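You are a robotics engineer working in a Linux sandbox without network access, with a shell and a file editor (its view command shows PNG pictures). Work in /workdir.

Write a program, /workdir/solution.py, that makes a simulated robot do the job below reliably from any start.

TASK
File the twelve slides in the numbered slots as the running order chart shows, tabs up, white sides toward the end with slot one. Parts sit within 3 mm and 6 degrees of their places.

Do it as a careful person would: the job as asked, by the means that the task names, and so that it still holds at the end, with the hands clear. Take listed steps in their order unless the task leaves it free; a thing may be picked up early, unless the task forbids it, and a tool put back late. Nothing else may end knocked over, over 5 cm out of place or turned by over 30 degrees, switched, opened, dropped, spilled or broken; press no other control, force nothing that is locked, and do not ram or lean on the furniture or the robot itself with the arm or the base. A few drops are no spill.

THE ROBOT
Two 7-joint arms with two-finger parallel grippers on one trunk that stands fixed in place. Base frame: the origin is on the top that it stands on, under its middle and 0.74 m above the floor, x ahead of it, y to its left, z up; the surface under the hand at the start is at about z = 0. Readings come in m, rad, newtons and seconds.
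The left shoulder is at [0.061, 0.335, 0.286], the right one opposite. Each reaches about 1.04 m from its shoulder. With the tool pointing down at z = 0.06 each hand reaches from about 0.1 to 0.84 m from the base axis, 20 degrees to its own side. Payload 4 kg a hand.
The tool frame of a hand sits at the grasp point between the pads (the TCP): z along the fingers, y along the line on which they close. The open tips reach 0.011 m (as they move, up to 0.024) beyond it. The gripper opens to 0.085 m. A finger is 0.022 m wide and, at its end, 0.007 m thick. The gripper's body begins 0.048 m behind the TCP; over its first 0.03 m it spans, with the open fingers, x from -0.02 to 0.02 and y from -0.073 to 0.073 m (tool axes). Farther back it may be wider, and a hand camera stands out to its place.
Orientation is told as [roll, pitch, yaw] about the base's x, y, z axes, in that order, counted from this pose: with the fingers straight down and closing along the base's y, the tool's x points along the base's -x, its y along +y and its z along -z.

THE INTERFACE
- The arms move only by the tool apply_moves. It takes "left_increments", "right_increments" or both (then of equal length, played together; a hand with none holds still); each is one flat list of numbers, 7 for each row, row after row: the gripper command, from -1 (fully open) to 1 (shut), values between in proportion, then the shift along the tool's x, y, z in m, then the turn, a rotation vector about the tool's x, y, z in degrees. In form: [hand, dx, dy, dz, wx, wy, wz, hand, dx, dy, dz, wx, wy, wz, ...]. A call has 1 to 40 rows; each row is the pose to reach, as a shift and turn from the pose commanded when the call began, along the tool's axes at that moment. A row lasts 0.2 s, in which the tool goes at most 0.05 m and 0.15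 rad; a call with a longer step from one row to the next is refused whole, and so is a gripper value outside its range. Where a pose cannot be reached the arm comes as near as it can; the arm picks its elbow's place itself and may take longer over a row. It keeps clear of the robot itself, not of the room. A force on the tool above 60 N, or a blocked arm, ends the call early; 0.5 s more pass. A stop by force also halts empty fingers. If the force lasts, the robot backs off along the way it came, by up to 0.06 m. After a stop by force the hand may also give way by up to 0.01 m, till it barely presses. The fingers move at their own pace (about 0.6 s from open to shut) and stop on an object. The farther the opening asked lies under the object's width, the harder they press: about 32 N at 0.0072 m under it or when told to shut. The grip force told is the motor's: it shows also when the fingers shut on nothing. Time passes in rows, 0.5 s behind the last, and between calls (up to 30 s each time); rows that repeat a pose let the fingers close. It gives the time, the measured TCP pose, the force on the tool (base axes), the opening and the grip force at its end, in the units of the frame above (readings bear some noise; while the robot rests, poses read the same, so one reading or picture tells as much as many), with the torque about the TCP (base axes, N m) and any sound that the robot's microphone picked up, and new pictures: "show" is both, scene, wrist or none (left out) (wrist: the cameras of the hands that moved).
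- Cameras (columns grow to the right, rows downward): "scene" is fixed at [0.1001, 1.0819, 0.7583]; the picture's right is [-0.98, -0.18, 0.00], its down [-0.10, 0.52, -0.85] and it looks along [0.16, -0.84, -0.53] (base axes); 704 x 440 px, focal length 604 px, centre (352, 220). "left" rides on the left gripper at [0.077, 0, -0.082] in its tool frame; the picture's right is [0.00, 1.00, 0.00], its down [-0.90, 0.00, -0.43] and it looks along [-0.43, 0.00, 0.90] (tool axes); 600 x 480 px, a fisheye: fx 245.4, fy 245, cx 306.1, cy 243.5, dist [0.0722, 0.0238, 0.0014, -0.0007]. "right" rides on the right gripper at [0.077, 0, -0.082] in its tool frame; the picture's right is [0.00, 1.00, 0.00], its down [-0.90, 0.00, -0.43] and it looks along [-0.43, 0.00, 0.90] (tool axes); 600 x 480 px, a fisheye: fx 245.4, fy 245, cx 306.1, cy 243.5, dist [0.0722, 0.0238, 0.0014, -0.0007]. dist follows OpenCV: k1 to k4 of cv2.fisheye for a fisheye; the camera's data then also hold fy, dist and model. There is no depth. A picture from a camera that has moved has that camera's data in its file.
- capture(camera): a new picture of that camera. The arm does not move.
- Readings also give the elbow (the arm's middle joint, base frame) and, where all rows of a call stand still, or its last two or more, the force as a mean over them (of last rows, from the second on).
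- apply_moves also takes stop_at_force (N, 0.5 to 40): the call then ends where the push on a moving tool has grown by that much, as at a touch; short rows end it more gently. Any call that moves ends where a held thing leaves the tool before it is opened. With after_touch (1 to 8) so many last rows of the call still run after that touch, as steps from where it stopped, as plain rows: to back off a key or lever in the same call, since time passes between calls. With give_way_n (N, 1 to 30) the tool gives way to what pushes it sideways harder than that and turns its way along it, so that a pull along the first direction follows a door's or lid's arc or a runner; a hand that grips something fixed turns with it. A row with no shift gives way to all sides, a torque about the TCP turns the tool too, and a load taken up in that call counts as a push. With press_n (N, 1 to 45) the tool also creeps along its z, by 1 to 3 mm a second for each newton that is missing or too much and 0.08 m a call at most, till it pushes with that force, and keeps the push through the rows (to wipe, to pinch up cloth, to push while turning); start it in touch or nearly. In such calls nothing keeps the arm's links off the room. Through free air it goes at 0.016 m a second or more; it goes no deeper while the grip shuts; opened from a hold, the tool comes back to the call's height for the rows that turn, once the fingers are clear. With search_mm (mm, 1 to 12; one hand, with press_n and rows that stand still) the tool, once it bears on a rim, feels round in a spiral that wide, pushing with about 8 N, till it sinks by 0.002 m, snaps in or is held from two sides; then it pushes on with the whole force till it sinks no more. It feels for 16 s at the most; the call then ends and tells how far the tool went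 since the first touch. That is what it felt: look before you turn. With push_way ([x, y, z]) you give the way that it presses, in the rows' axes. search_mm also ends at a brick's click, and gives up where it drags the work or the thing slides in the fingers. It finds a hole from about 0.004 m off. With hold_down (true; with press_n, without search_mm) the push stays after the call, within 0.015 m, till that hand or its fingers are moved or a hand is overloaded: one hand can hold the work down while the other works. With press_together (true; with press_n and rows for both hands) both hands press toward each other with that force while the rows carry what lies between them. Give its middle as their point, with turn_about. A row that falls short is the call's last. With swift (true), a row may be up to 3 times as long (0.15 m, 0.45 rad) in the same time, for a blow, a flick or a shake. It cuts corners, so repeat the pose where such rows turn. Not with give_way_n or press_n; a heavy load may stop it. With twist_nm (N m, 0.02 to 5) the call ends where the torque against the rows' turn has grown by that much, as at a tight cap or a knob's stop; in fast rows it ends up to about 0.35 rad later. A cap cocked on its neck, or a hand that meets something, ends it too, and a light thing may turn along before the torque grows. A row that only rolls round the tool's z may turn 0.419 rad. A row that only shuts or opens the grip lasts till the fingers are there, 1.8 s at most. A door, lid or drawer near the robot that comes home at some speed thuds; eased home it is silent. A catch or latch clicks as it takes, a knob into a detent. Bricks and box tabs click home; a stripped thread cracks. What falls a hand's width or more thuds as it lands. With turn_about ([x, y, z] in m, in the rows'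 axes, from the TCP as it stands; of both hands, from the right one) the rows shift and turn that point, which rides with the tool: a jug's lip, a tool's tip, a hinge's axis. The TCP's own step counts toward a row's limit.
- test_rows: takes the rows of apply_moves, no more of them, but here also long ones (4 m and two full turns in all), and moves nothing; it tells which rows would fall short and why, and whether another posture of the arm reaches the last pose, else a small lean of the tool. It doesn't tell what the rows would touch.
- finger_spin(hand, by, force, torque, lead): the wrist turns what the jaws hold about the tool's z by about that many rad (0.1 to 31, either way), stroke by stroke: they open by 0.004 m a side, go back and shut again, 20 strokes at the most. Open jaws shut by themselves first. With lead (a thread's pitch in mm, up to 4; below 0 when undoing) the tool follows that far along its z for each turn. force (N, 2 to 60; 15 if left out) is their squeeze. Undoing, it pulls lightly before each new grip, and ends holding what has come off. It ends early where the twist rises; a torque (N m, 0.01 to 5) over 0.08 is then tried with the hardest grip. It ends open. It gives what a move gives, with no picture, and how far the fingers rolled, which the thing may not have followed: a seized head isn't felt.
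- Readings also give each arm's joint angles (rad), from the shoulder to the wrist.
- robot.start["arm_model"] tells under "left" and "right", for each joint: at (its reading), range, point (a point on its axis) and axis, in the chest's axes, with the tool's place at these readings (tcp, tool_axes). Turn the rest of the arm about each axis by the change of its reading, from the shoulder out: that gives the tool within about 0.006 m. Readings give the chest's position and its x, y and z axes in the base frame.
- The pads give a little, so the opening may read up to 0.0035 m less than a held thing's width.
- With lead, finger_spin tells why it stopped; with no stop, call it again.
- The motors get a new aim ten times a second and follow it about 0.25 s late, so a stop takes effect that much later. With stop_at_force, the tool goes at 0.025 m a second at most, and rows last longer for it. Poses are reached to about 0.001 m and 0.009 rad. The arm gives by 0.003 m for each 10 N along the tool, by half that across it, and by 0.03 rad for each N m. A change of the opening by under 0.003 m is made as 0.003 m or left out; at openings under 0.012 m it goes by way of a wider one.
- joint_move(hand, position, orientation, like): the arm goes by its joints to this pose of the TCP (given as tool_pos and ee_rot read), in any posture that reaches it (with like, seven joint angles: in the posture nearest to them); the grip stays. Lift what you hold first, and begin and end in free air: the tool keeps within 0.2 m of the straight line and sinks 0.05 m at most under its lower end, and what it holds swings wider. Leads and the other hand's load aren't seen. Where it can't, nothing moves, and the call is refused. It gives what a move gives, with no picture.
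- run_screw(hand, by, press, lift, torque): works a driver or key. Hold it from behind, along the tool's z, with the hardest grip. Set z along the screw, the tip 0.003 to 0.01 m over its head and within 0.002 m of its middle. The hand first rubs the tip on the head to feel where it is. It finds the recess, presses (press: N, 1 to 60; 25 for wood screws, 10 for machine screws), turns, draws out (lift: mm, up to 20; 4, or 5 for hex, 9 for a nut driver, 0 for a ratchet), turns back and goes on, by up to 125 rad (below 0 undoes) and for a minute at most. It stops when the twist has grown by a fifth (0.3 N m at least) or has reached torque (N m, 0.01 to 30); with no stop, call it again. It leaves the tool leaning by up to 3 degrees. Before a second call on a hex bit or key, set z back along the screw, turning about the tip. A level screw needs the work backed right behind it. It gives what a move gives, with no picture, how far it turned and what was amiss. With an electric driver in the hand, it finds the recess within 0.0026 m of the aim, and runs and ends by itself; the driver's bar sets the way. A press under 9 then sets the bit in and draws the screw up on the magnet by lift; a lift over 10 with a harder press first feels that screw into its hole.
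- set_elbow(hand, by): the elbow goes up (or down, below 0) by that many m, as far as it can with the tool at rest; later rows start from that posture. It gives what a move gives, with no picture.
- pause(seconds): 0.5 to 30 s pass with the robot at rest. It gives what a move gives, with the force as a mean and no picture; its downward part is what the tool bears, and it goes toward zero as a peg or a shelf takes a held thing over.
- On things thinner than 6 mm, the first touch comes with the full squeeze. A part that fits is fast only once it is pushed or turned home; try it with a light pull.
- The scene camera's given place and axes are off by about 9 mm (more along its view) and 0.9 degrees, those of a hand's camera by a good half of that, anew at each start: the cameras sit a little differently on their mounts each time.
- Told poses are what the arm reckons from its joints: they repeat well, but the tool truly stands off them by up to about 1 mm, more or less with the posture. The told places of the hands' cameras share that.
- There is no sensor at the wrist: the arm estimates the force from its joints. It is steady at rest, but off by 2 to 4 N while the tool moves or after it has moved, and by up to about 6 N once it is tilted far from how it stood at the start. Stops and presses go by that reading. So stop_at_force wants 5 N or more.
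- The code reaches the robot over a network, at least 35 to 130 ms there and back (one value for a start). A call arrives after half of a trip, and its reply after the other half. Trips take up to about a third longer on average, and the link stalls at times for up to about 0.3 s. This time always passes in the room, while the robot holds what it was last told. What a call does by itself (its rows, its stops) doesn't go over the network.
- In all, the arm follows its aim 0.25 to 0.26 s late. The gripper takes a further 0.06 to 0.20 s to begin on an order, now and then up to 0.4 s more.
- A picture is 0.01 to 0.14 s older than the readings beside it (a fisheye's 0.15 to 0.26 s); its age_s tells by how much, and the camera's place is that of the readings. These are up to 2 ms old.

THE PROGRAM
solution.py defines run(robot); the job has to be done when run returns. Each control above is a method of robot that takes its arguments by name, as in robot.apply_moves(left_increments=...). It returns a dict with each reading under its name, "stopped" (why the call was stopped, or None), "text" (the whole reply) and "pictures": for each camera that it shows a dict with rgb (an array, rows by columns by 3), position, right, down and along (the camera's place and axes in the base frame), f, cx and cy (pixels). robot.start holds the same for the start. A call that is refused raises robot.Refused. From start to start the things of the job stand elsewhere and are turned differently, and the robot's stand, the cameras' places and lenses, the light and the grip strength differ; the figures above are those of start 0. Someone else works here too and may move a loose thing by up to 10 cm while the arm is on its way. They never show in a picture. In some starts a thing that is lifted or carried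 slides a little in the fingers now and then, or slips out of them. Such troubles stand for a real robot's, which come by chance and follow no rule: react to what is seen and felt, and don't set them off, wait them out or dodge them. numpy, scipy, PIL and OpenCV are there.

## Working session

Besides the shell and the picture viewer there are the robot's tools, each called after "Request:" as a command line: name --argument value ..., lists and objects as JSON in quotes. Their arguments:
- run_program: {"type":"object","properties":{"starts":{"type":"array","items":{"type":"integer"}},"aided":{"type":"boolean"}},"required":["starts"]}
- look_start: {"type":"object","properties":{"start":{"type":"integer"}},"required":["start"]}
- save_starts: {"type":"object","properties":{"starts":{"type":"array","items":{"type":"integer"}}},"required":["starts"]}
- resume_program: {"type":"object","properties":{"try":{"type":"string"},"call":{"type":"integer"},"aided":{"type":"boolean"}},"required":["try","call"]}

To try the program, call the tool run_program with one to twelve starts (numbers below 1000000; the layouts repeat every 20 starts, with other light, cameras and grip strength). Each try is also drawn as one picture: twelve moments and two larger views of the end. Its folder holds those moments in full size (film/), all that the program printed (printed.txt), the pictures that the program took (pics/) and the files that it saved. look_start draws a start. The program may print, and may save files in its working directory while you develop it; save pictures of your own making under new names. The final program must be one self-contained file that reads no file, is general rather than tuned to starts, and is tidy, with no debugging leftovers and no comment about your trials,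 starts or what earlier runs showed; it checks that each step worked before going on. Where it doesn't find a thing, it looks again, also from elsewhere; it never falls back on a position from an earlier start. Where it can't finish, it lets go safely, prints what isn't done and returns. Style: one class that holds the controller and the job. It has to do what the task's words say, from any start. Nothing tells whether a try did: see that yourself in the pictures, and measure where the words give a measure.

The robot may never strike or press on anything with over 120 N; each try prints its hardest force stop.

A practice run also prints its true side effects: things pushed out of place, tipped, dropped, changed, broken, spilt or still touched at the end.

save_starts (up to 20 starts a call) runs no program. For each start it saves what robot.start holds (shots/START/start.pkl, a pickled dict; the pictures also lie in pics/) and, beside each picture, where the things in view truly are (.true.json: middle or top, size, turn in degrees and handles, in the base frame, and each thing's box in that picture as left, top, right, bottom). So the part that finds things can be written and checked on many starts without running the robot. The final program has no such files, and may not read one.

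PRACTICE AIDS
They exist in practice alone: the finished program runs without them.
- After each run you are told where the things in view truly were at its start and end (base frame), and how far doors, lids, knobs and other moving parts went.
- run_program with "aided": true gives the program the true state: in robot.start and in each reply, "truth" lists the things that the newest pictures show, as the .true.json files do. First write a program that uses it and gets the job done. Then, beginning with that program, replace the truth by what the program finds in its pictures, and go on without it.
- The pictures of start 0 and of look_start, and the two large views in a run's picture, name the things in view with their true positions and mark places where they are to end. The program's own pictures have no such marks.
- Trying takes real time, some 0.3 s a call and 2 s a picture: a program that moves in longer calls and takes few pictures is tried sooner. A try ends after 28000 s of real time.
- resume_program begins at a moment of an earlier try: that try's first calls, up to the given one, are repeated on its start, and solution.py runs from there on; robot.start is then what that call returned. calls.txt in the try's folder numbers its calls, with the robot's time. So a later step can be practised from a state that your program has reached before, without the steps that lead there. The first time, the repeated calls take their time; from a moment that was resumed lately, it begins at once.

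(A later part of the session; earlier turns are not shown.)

```bash
cd /workdir; ls; ls dev; wc -l dev/p*.py; cat dev/p1_geo.py
```

```text
dev
pics
runs
shots
solution.py
start0
tab.py
ba.pkl
ba.py
ba2.py
base.py
c1.py
c2.py
c3.py
core.py
devsol.py
e1.py
e2.py
e3.py
e4.py
ev.sh
f1.py
fc.py
g1.py
geo.py
h1.py
h2.py
hm.py
hv.py
i1.py
i2.py
lay.py
m1.py
mk.sh
mkviews.py
mont.py
old
p1_geo.py
p2_ctl.py
p3_job.py
r1.py
r2.py
replay.py
rp.py
show.py
st.py
sv.py
t1.py
t2.py
t3.py
t4.py
t5.py
tail.py
tx.py
x_drop.py
x_probe.py
x_skip.py
  639 dev/p1_geo.py
  418 dev/p2_ctl.py
  407 dev/p3_job.py
 1464 total
"""File twelve slides in the numbered slots in the order that the chart shows.

The hand cameras find the racks, the file and the chart by fitting edge models, and
calibrate their own mounts on the racks. Each slide is taken by its side edges, near one
border of the pads, so that the fingers stay clear of the slide filed before it.

Frames: a slide's white side faces its -x and its tab is at +z. The file's x runs from slot
one to the last slot, a rack's from its low step to its high step, and the chart's away
from the reader. All three have their origin on the table.
"""
from itertools import product
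from types import SimpleNamespace as Record

import cv2
import numpy as np
from scipy.optimize import linear_sum_assignment
from scipy.spatial.transform import Rotation

X, Y, Z = np.eye(3)
inv = np.linalg.inv
norm = np.linalg.norm
rad = np.radians


# ---------------------------------------------------------------- geometry

def shift(x=0.0, y=0.0, z=0.0):
    pose = np.eye(4)
    pose[:3, 3] = x, y, z
    return pose


def turn(axis, angle):
    return nudge(np.r_[0.0, 0.0, 0.0, axis * angle])


def nudge(step):
    """The pose given by a shift and a rotation vector."""
    pose = shift(*step[:3])
    pose[:3, :3] = cv2.Rodrigues(np.array(step[3:], float))[0]
    return pose


def step_between(start, end):
    """The shift and rotation vector from start to end, in the axes of start."""
    change = inv(start) @ end
    return np.r_[change[:3, 3], Rotation.from_matrix(change[:3, :3]).as_rotvec()]


def apply(pose, points):
    return np.asarray(points) @ pose[:3, :3].T + pose[:3, 3]


def wrap(angle):
    return (angle + np.pi) % (2 * np.pi) - np.pi


def heading(pose):
    return np.arctan2(pose[1, 0], pose[0, 0])


def on_table(pose):
    return shift(pose[0, 3], pose[1, 3]) @ turn(Z, heading(pose))


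def grid(xs, ys, zs):
    return np.array(list(product(*map(np.atleast_1d, (xs, ys, zs)))), float)


def box(low, high):
    """A box as its pose and half sizes."""
    low, high = np.array(low), np.array(high)
    return shift(*(low + high) / 2), abs(high - low) / 2


def carried(pose, boxes):
    return [(pose @ centre, half) for centre, half in boxes]


def hidden(eye, points, boxes):
    """Which of the points lie behind one of the boxes."""
    result = np.zeros(len(points), bool)
    for pose, half in boxes:
        start = (eye - pose[:3, 3]) @ pose[:3, :3]
        ray = (points - eye) @ pose[:3, :3] + 1e-12
        a, b = (-half - start) / ray, (half - start) / ray
        enter, leave = np.minimum(a, b).max(1), np.maximum(a, b).min(1)
        result |= (enter < leave) & (enter < 0.997) & (enter > 0)
    return result


def clearance(points, boxes):
    """The distance from each point to the nearest of the boxes."""
    return np.min([norm(np.maximum(abs((points - pose[:3, 3]) @ pose[:3, :3]) - half, 0), axis=-1)
                   for pose, half in boxes], axis=0)


def minimise(residuals, slack, scale):
    """Robust Gauss-Newton fit of parameters that are expected within slack of zero."""
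    x = np.zeros(len(slack))
    for _ in range(4):
        r = residuals(x * slack)
        jacobian = np.array([residuals((x + 1e-3 * d) * slack) - r for d in np.eye(len(x))]).T / 1e-3
        weighted = jacobian.T / (1 + (r / scale) ** 2) / PIXEL_NOISE ** 2
        x -= np.linalg.solve(weighted @ jacobian + np.eye(len(x)), weighted @ r + x)
    return x * slack


# ---------------------------------------------------------------- the hand

HANDS = ("left", "right")
POINT_DOWN = turn(Y, np.pi)
FULL_OPENING = 0.085
PAD_WIDTH = 0.022
TIP = 0.021                     # how far the fingertips reach past the TCP around a slide
APPROACH_OPENING = 0.063
RELEASE_OPENING = 0.060
HOLD_OPENING = 0.040
TOUCH_FORCE = 6.0
GRIP_REACH = 0.0195             # how far down a slide's edges the fingertips go
HOVER = 0.06                    # a slide lifted so far out of the file clears the others
TRAVEL_HEIGHT = 0.17
WRIST_RANGE = (0.255, 0.722)    # the distances from the shoulder that the wrist can keep
MAX_SWIVEL = rad(160)           # the tool's turn from the middle of the last joint's range
PIXEL_NOISE = 0.6

# Spheres (x, y, z, radius) in the tool frame: knuckles, palm, cameras and wrist.
HAND_SPHERES = np.array([
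    [0, 0.042, -0.035, 0.018], [0, -0.042, -0.035, 0.018],
    [0, 0.050, -0.070, 0.022], [0, -0.050, -0.070, 0.022],
    [0, 0, -0.090, 0.042], [0, 0, -0.150, 0.045], [0.083, 0, -0.092, 0.022],
    [0.060, 0.025, -0.160, 0.030], [0.060, -0.025, -0.160, 0.030],
    [0, 0, -0.220, 0.048], [0, 0, -0.310, 0.060]])
FINGERTIPS = grid([-PAD_WIDTH / 2, PAD_WIDTH / 2], [-0.025, 0.025], TIP)
FINGERS = grid(np.linspace(-0.011, 0.011, 8), [-0.038, -0.03, -0.025, 0.025, 0.03, 0.038], TIP - np.linspace(0, 0.03, 9))
FINGER_SPHERES = np.array([[0, 0.036, 0.008, 0.014], [0, -0.036, 0.008, 0.014]])
SLIDE_SPHERES = np.c_[grid(0, [-0.02, 0, 0.02], [-0.02, 0.02]), np.full(6, 0.007)]

TABLE = box([-2, -2, -1], [2, 2, 0])

# The camera mast between the two arms, in the base frame.
MAST = [box([-0.09, -0.042, 0], [0.045, 0.042, 0.07]), box([-0.10, -0.028, 0.06], [0.07, 0.028, 0.115]),
        (shift(0.035, 0, 0.095) @ turn(Y, rad(-38)) @ shift(z=0.3), np.array([0.02, 0.02, 0.3]))]


def gripper_boxes(opening):
    """What the gripper hides from its camera, in the tool frame."""
    boxes = [box([-0.02, -0.05, -0.115], [0.02, 0.05, -0.049])]
    for side in (-1, 1):
        inner = side * opening / 2
        boxes.append(box([-0.012, inner - side * 0.001, -0.03], [0.012, inner + side * 0.012, 0.022]))
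        boxes.append(box([-0.016, inner + side * 0.002, -0.04], [0.016, inner + side * 0.040, -0.021]))
        boxes.append(box([-0.021, side * min(opening / 2 - 0.008, 0.018), -0.07], [0.021, inner + side * 0.045, -0.033]))
    return boxes


# ---------------------------------------------------------------- the things

# What an edge looks like: the colour weights by which its inside exceeds its outside.
BRIGHTER = np.array([0.3, 0.4, 0.3])
WHITER = np.array([0.0, 0.3, 0.7])
BLUER = np.array([-1.0, 0.0, 1.0])
DIFFERENT = np.zeros(3)
WHITE, SLATE = 0, 1             # the cues of the coarse search


def edge(a, b, inward, look, count, group, slopes=(-9, 9)):
    """Points on an edge, one to a row.

    The edge counts only where the line of sight leans to its inward side by a slope in
    the given range: the wall under an edge changes its looks. A fit has to match every group.
    """
    a, b = np.array(a, float), np.array(b, float)
    points = a + np.linspace(0.06, 0.94, count)[:, None] * (b - a)
    rest = np.r_[(b - a) / norm(b - a), inward, look, slopes, group]
    return np.c_[points, np.tile(rest, (count, 1))]


def edge_table(rows):
    table = np.vstack(rows)
    return Record(point=table[:, :3], along=table[:, 3:6], inward=table[:, 6:9], look=table[:, 9:12],
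                  slopes=table[:, 12:14], group=table[:, 14])


def marks(points, cue, weight):
    """Places where the coarse search expects a cue, or with a negative weight its absence."""
    return [(*point, cue, weight / len(points)) for point in points]


def ring(x0, x1, y0, y1, heights):
    return np.vstack([grid([x0, x1], np.linspace(y0, y1, 6)[1:-1], heights),
                      grid(np.linspace(x0, x1, 6)[1:-1], [y0, y1], heights)])


SLIDE_HALF = 0.025
SLIDE_FACE = 0.0015
SLIDE_BOX = box([-0.003, -0.0265, -0.025], [0.003, 0.0265, 0.0265])
RIM = 0.038
PITCH = 0.009
WINDOW = grid(0, np.linspace(-0.45, 0.45, 15), np.linspace(-0.29, 0.29, 10))    # in picture widths
PATCH, PATCH_STEP = grid(np.arange(-9, 10), np.arange(-9, 10), 0)[:, :2], 0.0036
FACE = grid(0, np.linspace(-0.0235, 0.0235, 17), np.linspace(-0.0235, 0.0235, 17))


def file_model():
    end, side, inner_end, ledge = 0.0797, 0.0301, 0.0721, 0.0348
    label_end, label_in, label_out = 0.07785, -0.0306, -0.0507
    rows = [edge([-label_end, label_out, ledge], [label_end, label_out, ledge], Y, BRIGHTER, 40, 0),
            edge([-label_end, label_in, ledge], [label_end, label_in, ledge], -Y, BRIGHTER, 30, 0, (-0.08, 9)),
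            edge([-end, -side, RIM], [end, -side, RIM], Y, -BRIGHTER, 30, 0, (0.2, 9)),
            edge([-end, side, RIM], [end, side, RIM], -Y, BLUER, 40, 1, (0, 9)),
            edge([-end, side, RIM], [end, side, RIM], -Y, WHITER, 40, 1, (-9, -0.12))]
    for s in (-1, 1):
        rows += [edge([s * label_end, label_out, ledge], [s * label_end, label_in - 0.002, ledge],
                      -s * X, BRIGHTER, 14, 2),
                 edge([s * end, -side, RIM], [s * end, side, RIM], -s * X, BLUER, 18, 2, (0, 9)),
                 edge([s * inner_end, -0.019, RIM], [s * inner_end, 0.019, RIM], s * X, WHITER, 12, 2, (-9, -0.12))]
    along = np.linspace(-0.07, 0.07, 8)
    return Record(
        name="file", edges=edge_table(rows), size=0.1, depth=0.032, headroom=0.016,
        marks=marks(grid(along, [-0.045, -0.036], RIM), WHITE, 1.0)
        + marks(grid(along, [-0.012, 0, 0.012, 0.027], RIM), SLATE, 1.0)
        + marks(grid(along, [-0.012, 0.012], RIM), WHITE, -0.5)
        + marks(ring(-0.092, 0.092, -0.064, 0.042, [0, RIM]), WHITE, -1.0)
        + marks(ring(-0.092, 0.092, -0.064, 0.042, [0, RIM]), SLATE, -1.0),
        solids=[box([-0.0795, -0.03, 0], [0.0795, 0.03, RIM - 0.0003]),
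                box([-0.0775, -0.0502, 0], [0.0775, -0.03, ledge - 0.0005])],
        bulk=[box([-0.08, -0.052, 0], [0.08, 0.03, 0.056])],
        slots=[shift((k - 7.5) * PITCH, 0, 0.031) for k in range(16)])


def rack_model():
    end, side, low, high = 0.12, 0.04995, 0.016, 0.04
    rows = [edge([0, -end, high], [0, end, high], X, WHITER, 30, 3, (-9, -0.2))]
    for slopes in ((0, 9), (-9, -0.2)):
        rows += [edge([-side, -end, low], [-side, end, low], X, WHITER, 40, 0, slopes),
                 edge([side, -end, high], [side, end, high], -X, WHITER, 40, 0, slopes)]
        for s in (-1, 1):
            rows += [edge([-side, s * end, low], [-0.005, s * end, low], -s * Y, WHITER, 12, 1, slopes),
                     edge([0, s * end, high], [side, s * end, high], -s * Y, WHITER, 12, 2, slopes)]
    along = np.linspace(-0.11, 0.11, 9)
    return Record(
        name="rack", edges=edge_table(rows), size=0.13, depth=0.01, headroom=0.036,
        marks=marks(grid([-0.043, -0.018], along, low), WHITE, 1.0)
        + marks(grid([0.008, 0.02, 0.043], along, high), WHITE, 1.0)
        + marks(ring(-0.062, 0.062, -0.132, 0.132, [0, high]), WHITE, -2.0),
        solids=[box([0.0005, -0.1195, 0], [0.0495, 0.1195, high - 0.0005]),
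                box([-0.0495, -0.1195, 0], [0.0005, 0.1195, low - 0.0005])],
        bulk=[box([-0.05, -0.12, 0], [0, 0.12, low]), box([0, -0.12, 0], [0.05, 0.12, high]),
              box([-0.036, -0.108, 0], [-0.028, 0.108, 0.056]), box([0.028, -0.108, 0], [0.036, 0.108, 0.08])],
        slots=[shift(x, y, z) for x, z in ((-0.032, 0.031), (0.032, 0.055)) for y in (-0.082, 0, 0.082)])


# The chart's board, with z up its slope, and the middles of its pictures in reading order.
BOARD = shift(z=0.003) @ turn(Y, rad(30))
CELLS = [np.array([0, 0.1398 - 0.1014 * column, 0.2218 - 0.0816 * row]) for row in range(3) for column in range(4)]


def chart_model():
    def line(a, b, inward, look, count, group):
        return edge(apply(BOARD, a), apply(BOARD, b), apply(BOARD, inward), look, count, group)

    rows = [line([0, -0.21, 0], [0, 0.21, 0], Z, WHITER, 30, 0)]
    rows += [line([0, s * 0.2114, 0], [0, s * 0.2114, 0.3], -s * Y, WHITER, 20, 0) for s in (-1, 1)]
    for cell in CELLS:
        rows += [line(cell + [0, s * 0.0311, -0.02], cell + [0, s * 0.0311, 0.02], -s * Y, -BRIGHTER, 4, 1)
                 for s in (-1, 1)]
        rows += [line(cell + [0, -0.03, z], cell + [0, 0.03, z], inward, -BRIGHTER, 4, 2)
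                 for z, inward in ((-0.0207, Z), (0.0434, -Z))]
    across = np.linspace(-0.19, 0.19, 9)
    paper = np.vstack([grid(0, across, 0.03), grid(0, [-0.197, -0.085, 0.018, 0.12, 0.2], [0.03, 0.113, 0.196])])
    pictures = np.vstack([grid(0, [cell[1] - 0.018, cell[1] + 0.018], cell[2] - 0.008) for cell in CELLS[4:]])
    outside = np.vstack([grid(0, [-0.225, 0.225], [0.03, 0.05, 0.113]), grid(0, across, -0.015)])
    return Record(
        name="chart", edges=edge_table(rows), size=0.22, slots=[],
        marks=marks(apply(BOARD, paper), WHITE, 2.0) + marks(apply(BOARD, pictures), WHITE, -1.0)
        + marks(apply(BOARD, outside), WHITE, -1.0),
        solids=carried(BOARD, [box([0.002, -0.21, 0], [0.006, 0.21, 0.3])]),
        bulk=carried(BOARD, [box([0, -0.212, 0], [0.12, 0.212, 0.305])]))


def slide_model(white):
    """The edges of a slide as seen from above on its white or its dark side."""
    x = -SLIDE_FACE if white else SLIDE_FACE
    ink = -BRIGHTER if white else DIFFERENT
    top, foot, tab_side, tab_foot, window_foot = 0.0255, -0.0241, 0.0208, 0.0161, -0.0128
    side, window_side, window_top = (0.0249, 0.0185, 0.0121) if white else (0.0247, 0.0178, 0.0116)
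    rows = [edge([-x, -0.019, top], [-x, 0.019, top], x * X / SLIDE_FACE, DIFFERENT, 14, 0),
            edge([x, -0.019, tab_foot], [x, 0.019, tab_foot], Z, ink, 14, 0),
            edge([x, -0.017, window_top], [x, 0.017, window_top], -Z, ink, 12, 0),
            edge([x, -0.017, window_foot], [x, 0.017, window_foot], Z, ink, 12, 1),
            edge([x, -0.021, foot], [x, 0.021, foot], Z, DIFFERENT, 14, 1)]
    for s in (-1, 1):
        rows += [edge([x, s * side, -0.022], [x, s * side, 0.021], -s * Y, DIFFERENT, 16, 2),
                 edge([x, s * tab_side, tab_foot], [x, s * tab_side, top], -s * Y, ink, 5, 2),
                 edge([x, s * window_side, -0.011], [x, s * window_side, 0.011], -s * Y, ink, 10, 2)]
    return Record(name="slide", edges=edge_table(rows), solids=[], slots=[])


FILE, RACK, CHART = file_model(), rack_model(), chart_model()
SLIDE = {white: slide_model(white) for white in (True, False)}


def grasp_on_slide(white_side, lean, reach):
    """The tool's pose in a slide's frame; a positive lean takes the wrist to the white side.

    The fingertips end `reach` under the slide's top. The pads overhang the white face only
    a little, to spare the slide filed before it.
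    """
    depth = reach + PAD_WIDTH * min(np.sin(lean), 0)
    corner = shift(-0.0047 + FILE.headroom * max(np.tan(lean), 0), 0, SLIDE_HALF - depth)
    return corner @ turn(Y, -lean) @ shift(PAD_WIDTH / 2, 0, TIP) @ turn(Z, 0 if white_side else np.pi) @ POINT_DOWN


def corner_grasp(lean, bite):
    """A leaning grasp for a slide that lies on something: the pads end `bite` past its far face."""
< truncated lines 379-424 >
...edges.inward).sum(1) / np.maximum(sight[:, 2], 1e-3), -8, 8)
    keep = (slope > edges.slopes[:, 0]) & (slope < edges.slopes[:, 1])
    keep &= in_sight(view, apply(pose, edges.point), boxes)
    if keep.sum() < 8:
        return None
    points, look = edges.point[keep], edges.look[keep]
    pixels = project(view, apply(pose, points))
    tangents = project(view, apply(pose, points + 1e-3 * edges.along[keep])) - pixels
    tangents /= norm(tangents, axis=1, keepdims=True)
    normals = tangents[:, ::-1] * [1, -1]
    inward = project(view, apply(pose, points + 1e-3 * edges.inward[keep])) - pixels
    normals *= np.sign((inward * normals).sum(1, keepdims=True))
    offsets = np.arange(-reach - 0.5, reach + 0.6, 0.5)
    line = pixels[:, None] + offsets[:, None] * normals[:, None]
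    colours = np.mean([sample(view.image, line + t * tangents[:, None]) for t in (-1, 0, 1)], axis=0)
    change = colours[:, 2:] - colours[:, :-2]
    response = np.where(look.any(1)[:, None], (change * look[:, None]).sum(2), norm(change, axis=2) / 1.6)
    floor = 2.0 + 0.012 * colours[:, 1:-1].mean(2)
    return Record(points=points, pixels=pixels, normals=normals, group=edges.group[keep],
                  crosswise=abs(edges.along[keep, 1]) > 0.5, offsets=offsets[1:-1], response=response,
                  strength=np.maximum(response, 0) / floor)


def edge_matches(profiles):
    """The nearest strong peak of each profile, to a fraction of a pixel."""
    r, offsets = profiles.response, profiles.offsets
    peak = (r[:, 1:-1] >= r[:, :-2]) & (r[:, 1:-1] >= r[:, 2:]) & (profiles.strength[:, 1:-1] > 1)
    merit = peak * np.sqrt(profiles.strength[:, 1:-1]) * np.exp(-(offsets[1:-1] / offsets[-1]) ** 2)
    found = merit.max(1) > 0
    rows, best = np.flatnonzero(found), merit.argmax(1)[found] + 1
    a, b, c = r[rows, best - 1], r[rows, best], r[rows, best + 1]
    offset = offsets[best] + 0.25 * (a - c) / np.minimum(a - 2 * b + c, -1e-6)
    normals = profiles.normals[found]
    return Record(found=found, offset=offset, points=profiles.points[found], normals=normals,
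                  pixels=profiles.pixels[found] + offset[:, None] * normals)


def misfit(view, matches, pose, camera=None):
    return ((project(view, apply(pose, matches.points), camera) - matches.pixels) * matches.normals).sum(1)


def search_pose(view, model, pose, boxes, spans):
    """The pose within the spans (of shift and turn) at which the most edges show."""
    probe = edge_profiles(view, model, pose, boxes, 1)
    if probe is None:
        return pose
    axes = np.flatnonzero(spans)
    sway = np.array([misfit(view, probe, pose @ nudge(np.eye(6)[k] * spans[k] * 0.01)) * 100 for k in axes])
    counts = np.clip(np.percentile(abs(sway), 85, axis=1) / 1.1, 1, 14 if len(axes) < 4 else 6).astype(int)
    trials = np.array(list(product(*[np.linspace(-1, 1, 2 * n + 1) for n in counts])))
    reach = int(min(abs(sway).sum(0).max(), 45)) + 2
    profiles = edge_profiles(view, model, pose, boxes, reach)
    grain = max(0.5, 0.8 * (np.percentile(abs(sway), 85, axis=1) / counts).max())
    merit = cv2.GaussianBlur(np.tanh(profiles.strength / 3), (0, 1), 2 * grain)
    index = np.clip(np.rint(2 * (trials @ sway + reach)).astype(int), 0, merit.shape[1] - 1)
    scores = merit[np.arange(len(merit)), index].mean(1) * (1 - 0.04 * (trials ** 2).sum(1))
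    step = np.zeros(6)
    step[axes] = trials[scores.argmax()] * np.array(spans)[axes]
    return pose @ nudge(step)


def fit_pose(view, model, pose, boxes, spans, slack):
    """Fit a model to a view; boxes(pose) lists what may hide the edges.

    The fit tells the matched share of all the edges, of the worst group (support), and of
    the worse of the two directions in which the edges run (pinned).
    """
    anchor = pose = search_pose(view, model, pose, boxes(pose), spans)
    for reach in (4, 2.5, 2, 2):
        profiles = edge_profiles(view, model, pose, boxes(pose), reach)
        matches = profiles and edge_matches(profiles)
        if profiles is None or len(matches.points) < 8:
            return Record(pose=pose, support=0.0, pinned=0.0, share=0.0, matches=None)
        step = minimise(lambda s: misfit(view, matches, anchor @ nudge(s)), np.array(slack), reach / 4)
        pose = anchor @ nudge(step)
    good = matches.found.copy()
    good[good] = abs(misfit(view, matches, pose)) < 0.8

    def worst(*parts):
        return min(good[part].sum() / max(part.sum(), 10) for part in parts)

    return Record(pose=pose, share=good.mean(), support=worst(*(profiles.group == g for g in range(3))),
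                  pinned=worst(profiles.crosswise, ~profiles.crosswise), matches=matches)


def table_colour(view):
    points = grid(np.linspace(0.1, 0.55, 30), np.linspace(-0.6, 0.6, 70), 0)
    points = points[in_sight(view, points, [])]
    if len(points) < 50:
        return np.median(view.image.reshape(-1, 3), axis=0)
    return np.median(sample(view.image, project(view, points)), axis=0)


def tone_image(view):
    """The colours of a view against that of the wooden table."""
    return np.log((np.maximum(view.image, 0) + 8) / (table_colour(view) + 8))


def shows_table(view, points):
    tone = sample(np.float32(tone_image(view)), project(view, points))
    return in_sight(view, points, []) & (np.ptp(tone, axis=1) < 0.3) & (tone.mean(1) > -0.7)


def cue_image(view):
    """How white, and how slate grey, each pixel is."""
    tone = tone_image(view)
    cool = np.clip((tone[..., 2] - tone[..., 0] - 0.15) / 0.25, 0, 1)
    light = np.clip((tone.min(2) + 0.35) / 0.3, 0, 1)
    return np.dstack([cool * light, cool * (1 - light)]).astype(np.float32)


def coarse_poses(views, model, area, boxes, count):
    """The likeliest poses of a thing on the table within area (x0, x1, y0, y1), best first."""
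    cell, border = 0.004, int((model.size + 0.06) / 0.004)
    xs = area[0] + cell * np.arange(-border, (area[1] - area[0]) / cell + border)
    ys = area[2] + cell * np.arange(-border, (area[3] - area[2]) / cell + border)
    plan = np.stack(np.meshgrid(xs, ys, indexing="ij"), -1).reshape(-1, 2)
    cues = [cue_image(view) for view in views]
    maps = {}
    for height in {round(mark[2], 3) for mark in model.marks}:
        points = np.c_[plan, np.full(len(plan), height)]
        total, weight = 0, 1e-3
        for view, cue in zip(views, cues):
            sight = view.camera[:3, 3] - points
            trust = in_sight(view, points, boxes) * (sight[:, 2] / norm(sight, axis=1)) ** 4
            total, weight = total + trust[:, None] * sample(cue, project(view, points)), weight + trust
        maps[height] = (total / weight[:, None]).reshape(len(xs), len(ys), 2).transpose(2, 0, 1).astype(np.float32)
    yaws = rad(np.arange(-180, 180, 4))
    rows, columns = len(xs) - 2 * border, len(ys) - 2 * border
    scores = np.zeros((len(yaws), rows, columns), np.float32)
    for score, yaw in zip(scores, yaws):
        cos, sin = np.cos(yaw), np.sin(yaw)
        for x, y, z, cue, weight in model.marks:
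            i, j = border + round((cos * x - sin * y) / cell), border + round((sin * x + cos * y) / cell)
            score += weight * maps[round(z, 3)][cue, i:i + rows, j:j + columns]
    poses = []
    for _ in range(count):
        k, i, j = np.unravel_index(scores.argmax(), scores.shape)
        poses.append(shift(xs[i + border], ys[j + border]) @ turn(Z, yaws[k]))
        scores[abs(wrap(yaws - yaws[k])) < rad(40), max(i - 12, 0):i + 13, max(j - 12, 0):j + 13] = -9
    return poses


def appearance(view, boxes, pose, tab, window, paper):
    """What a view shows of a picture, given by points in the pose's frame; None if it is hidden.

    The colours are measured against the points of white paper, which are in the base frame.
    """
    tab, window = apply(pose, tab), apply(pose, window)
    paper = paper[in_sight(view, paper, boxes)]
    if len(paper) < 4 or not in_sight(view, np.vstack([tab, window]), boxes).all():
        return None
    white = np.percentile(sample(view.image, project(view, paper)), 75, axis=0)
    pixels = project(view, window)
    return Record(tab=np.median(sample(view.image, project(view, tab)), axis=0) / white,
                  picture=sample(view.image, pixels) / white, white=white,
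                  size=np.linalg.svd(pixels - pixels.mean(0), compute_uv=False)[1])


def cell_appearance(view, boxes, chart, cell):
    paper = apply(chart @ BOARD, cell + grid(0, [-0.034, 0.035, 0.05], [-0.02, 0.028, 0.04]))
    return appearance(view, boxes, chart @ BOARD @ shift(*cell),
                      grid(0, np.linspace(-0.028, 0.028, 12), [0.0275, 0.0345, 0.0415]), 0.0605 * WINDOW, paper)


def slide_appearance(view, boxes, pose, paper):
    """A slide's appearance, with the side that shows and the brightness of its frame."""
    side = np.sign(apply(inv(pose), view.camera[:3, 3])[0])
    face = pose @ shift(side * SLIDE_FACE)
    seen = appearance(view, boxes, face, grid(0, np.linspace(-0.016, 0.016, 9), SLIDE_HALF), 0.0365 * WINDOW, paper)
    if seen:
        frame = sample(view.image, project(view, apply(face, grid(0, [-0.0217, 0.0217], [-0.006, 0, 0.006]))))
        seen.side, seen.frame = side, np.median(frame / seen.white)
    return seen


def blend(sights):
    """One appearance out of several, by how large each view showed the picture."""
    weights = [seen.size ** 3 for seen in sights]
    return Record(tab=np.average([seen.tab for seen in sights], 0, weights),
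                  picture=np.average([seen.picture for seen in sights], 0, weights))


def unlikeness(a, b):
    tone = np.log((np.maximum(a.tab, 0) + 0.12) / (np.maximum(b.tab, 0) + 0.12))
    first, second = a.picture - a.picture.mean(0), b.picture - b.picture.mean(0)
    likeness = (first * second).sum() / norm(first) / norm(second)
    return 2 * norm(tone - tone.mean()) + 0.5 * abs(tone.mean()) + 1 - likeness


def paint_faces(cell):
    """Images of a slide's dark and white faces, with z down and y across at a millimetre a pixel."""
    faces = []
    for frame in (0.33, 1.0):
        face = np.full((50, 50, 3), frame, np.float32)
        face[41:, 4:46] = cell.tab
        face[12:37, 7:43] = cv2.resize(cell.picture.reshape(15, 10, 3).swapaxes(0, 1), (36, 25))
        faces.append(cv2.GaussianBlur(face, (0, 0), 0.9))
    return faces


def shows_white(view, pose):
    return bool(apply(inv(pose), view.camera[:3, 3])[0] < 0)


def resemblance(view, boxes, faces, pose, steps=np.zeros((1, 6))):
    """How much a view looks like the slide at each step from the pose, and how large it shows it."""
    white = shows_white(view, pose)
    points = FACE + X * (-SLIDE_FACE if white else SLIDE_FACE)
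    points = points[in_sight(view, apply(pose, points), boxes)]
    if len(points) < 20:
        return np.zeros(len(steps)), 0.0
    expected = sample(faces[white], points[:, 1:] * 1000 + 24.5).ravel()
    expected -= expected.mean()
    moved = points @ Rotation.from_rotvec(steps[:, 3:]).as_matrix().swapaxes(1, 2) + steps[:, None, :3]
    seen = (sample(view.image, project(view, apply(pose, moved))) / view.white).reshape(len(steps), -1)
    seen -= seen.mean(1, keepdims=True)
    sight = apply(inv(pose), view.camera[:3, 3])
    return (seen @ expected / norm(expected) / np.sqrt((seen ** 2 + 0.002).sum(1)),
            len(points) / len(FACE) * abs(sight[0]) / norm(sight))


def align_face(views, boxes, faces, pose):
    """The nearby pose at which the views look most like the slide, and a score of that."""
    def scores(steps):
        results = [resemblance(view, boxes, faces, pose, steps) for view in views]
        return sum(score * size for score, size in results) / (sum(size for _, size in results) + 0.06)

    sight = apply(inv(pose), views[0].camera[:3, 3])
    steps = np.linspace(-0.14, 0.14, 41)[:, None] * np.r_[sight, 0, 0, 0]
    pose = pose @ nudge(steps[scores(steps).argmax()])
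    random, spread = np.random.default_rng(0), np.diag([0.004, 0.002, 0.002, 0.1, 0.15, 0.15]) ** 2
    for _ in range(10):
        steps = random.multivariate_normal(np.zeros(6), spread, 100)
        best = steps[np.argsort(scores(steps))[-12:]]
        pose, spread = pose @ nudge(best.mean(0)), 0.5 * spread + 0.6 * np.cov(best.T)
    return Record(pose=pose, score=scores(np.zeros((1, 6)))[0])


def face_patterns(faces):
    """Patches that show a slide in all attitudes to a camera, their masks, and the two turns that give each."""
    faces = [cv2.GaussianBlur(face, (0, 0), 1.2) for face in faces]
    patterns, masks, turns = [], [], []
    for white, (slant, ways) in product((False, True), ((0, 1), (37, 4), (53, 6), (65, 8))):
        for way, spin in product(np.arange(ways) * np.pi / ways, rad(np.arange(0, 360, 15))):
            facing = turn(Z, spin - way) @ turn(Y, rad(-90 if white else 90))
            turns.append([turn(Z, way) @ turn(X, rad(sign * slant)) @ facing for sign in (1, -1)])
            places = PATCH @ inv(turns[-1][0][:2, 1:3]).T * PATCH_STEP * 1000
            masks.append(abs(places).max(1) < 23.5)
            pattern = sample(faces[white], places + 24.5)
            pattern = (pattern - pattern[masks[-1]].mean()) * masks[-1][:, None]
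            patterns.append(pattern.ravel() / norm(pattern))
    return np.array(patterns), np.array(masks, np.float32), turns


def coarse_faces(view, boxes, faces, centre, radius, count):
    """Rough poses at which a view may show the slide, on or above the table round the centre."""
    patterns, masks, turns = face_patterns(faces)
    span = np.arange(-radius, radius, PATCH_STEP)
    points = grid(centre[0] + span, centre[1] + span, [0.005, 0.05])
    points = points[(norm(points[:, :2] - centre[:2], axis=1) < radius) & in_sight(view, points, boxes)]
    sights, pixels = apply(inv(view.camera), points), project(view, points)
    scales = PATCH_STEP * view.focal[0] * 2 / (norm(sights, axis=1) + sights[:, 2])     # pixels to a step
    levels, areas, peaks = np.round(np.log(scales) / 0.12), 3 * masks.sum(1), []
    for level in np.unique(levels):
        part, scale = np.flatnonzero(levels == level), np.exp(0.12 * level)
        image = cv2.GaussianBlur(np.float32(view.image / view.white), (0, 0), 0.35 * scale)
        patches = sample(image, pixels[part, None] + scale * PATCH)
        spreads = (patches ** 2).sum(2) @ masks.T - (patches.sum(2) @ masks.T) ** 2 / areas + 0.003 * areas
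        scores = patches.reshape(len(part), -1) @ patterns.T / np.sqrt(spreads) * areas / (areas + 25)
        peaks += zip(scores.max(1), scores.argmax(1), part)
    poses, taken = [], []
    for _, pattern, k in sorted(peaks, reverse=True):
        if len(taken) < count and all(norm(pixels[k] - pixels[other]) > 6 for other in taken):
            taken.append(k)
            toward = Rotation.align_vectors([sights[k]], [Z])[0].as_rotvec()
            poses += [view.camera @ nudge(np.r_[sights[k], toward]) @ way for way in turns[pattern]]
    return poses
```

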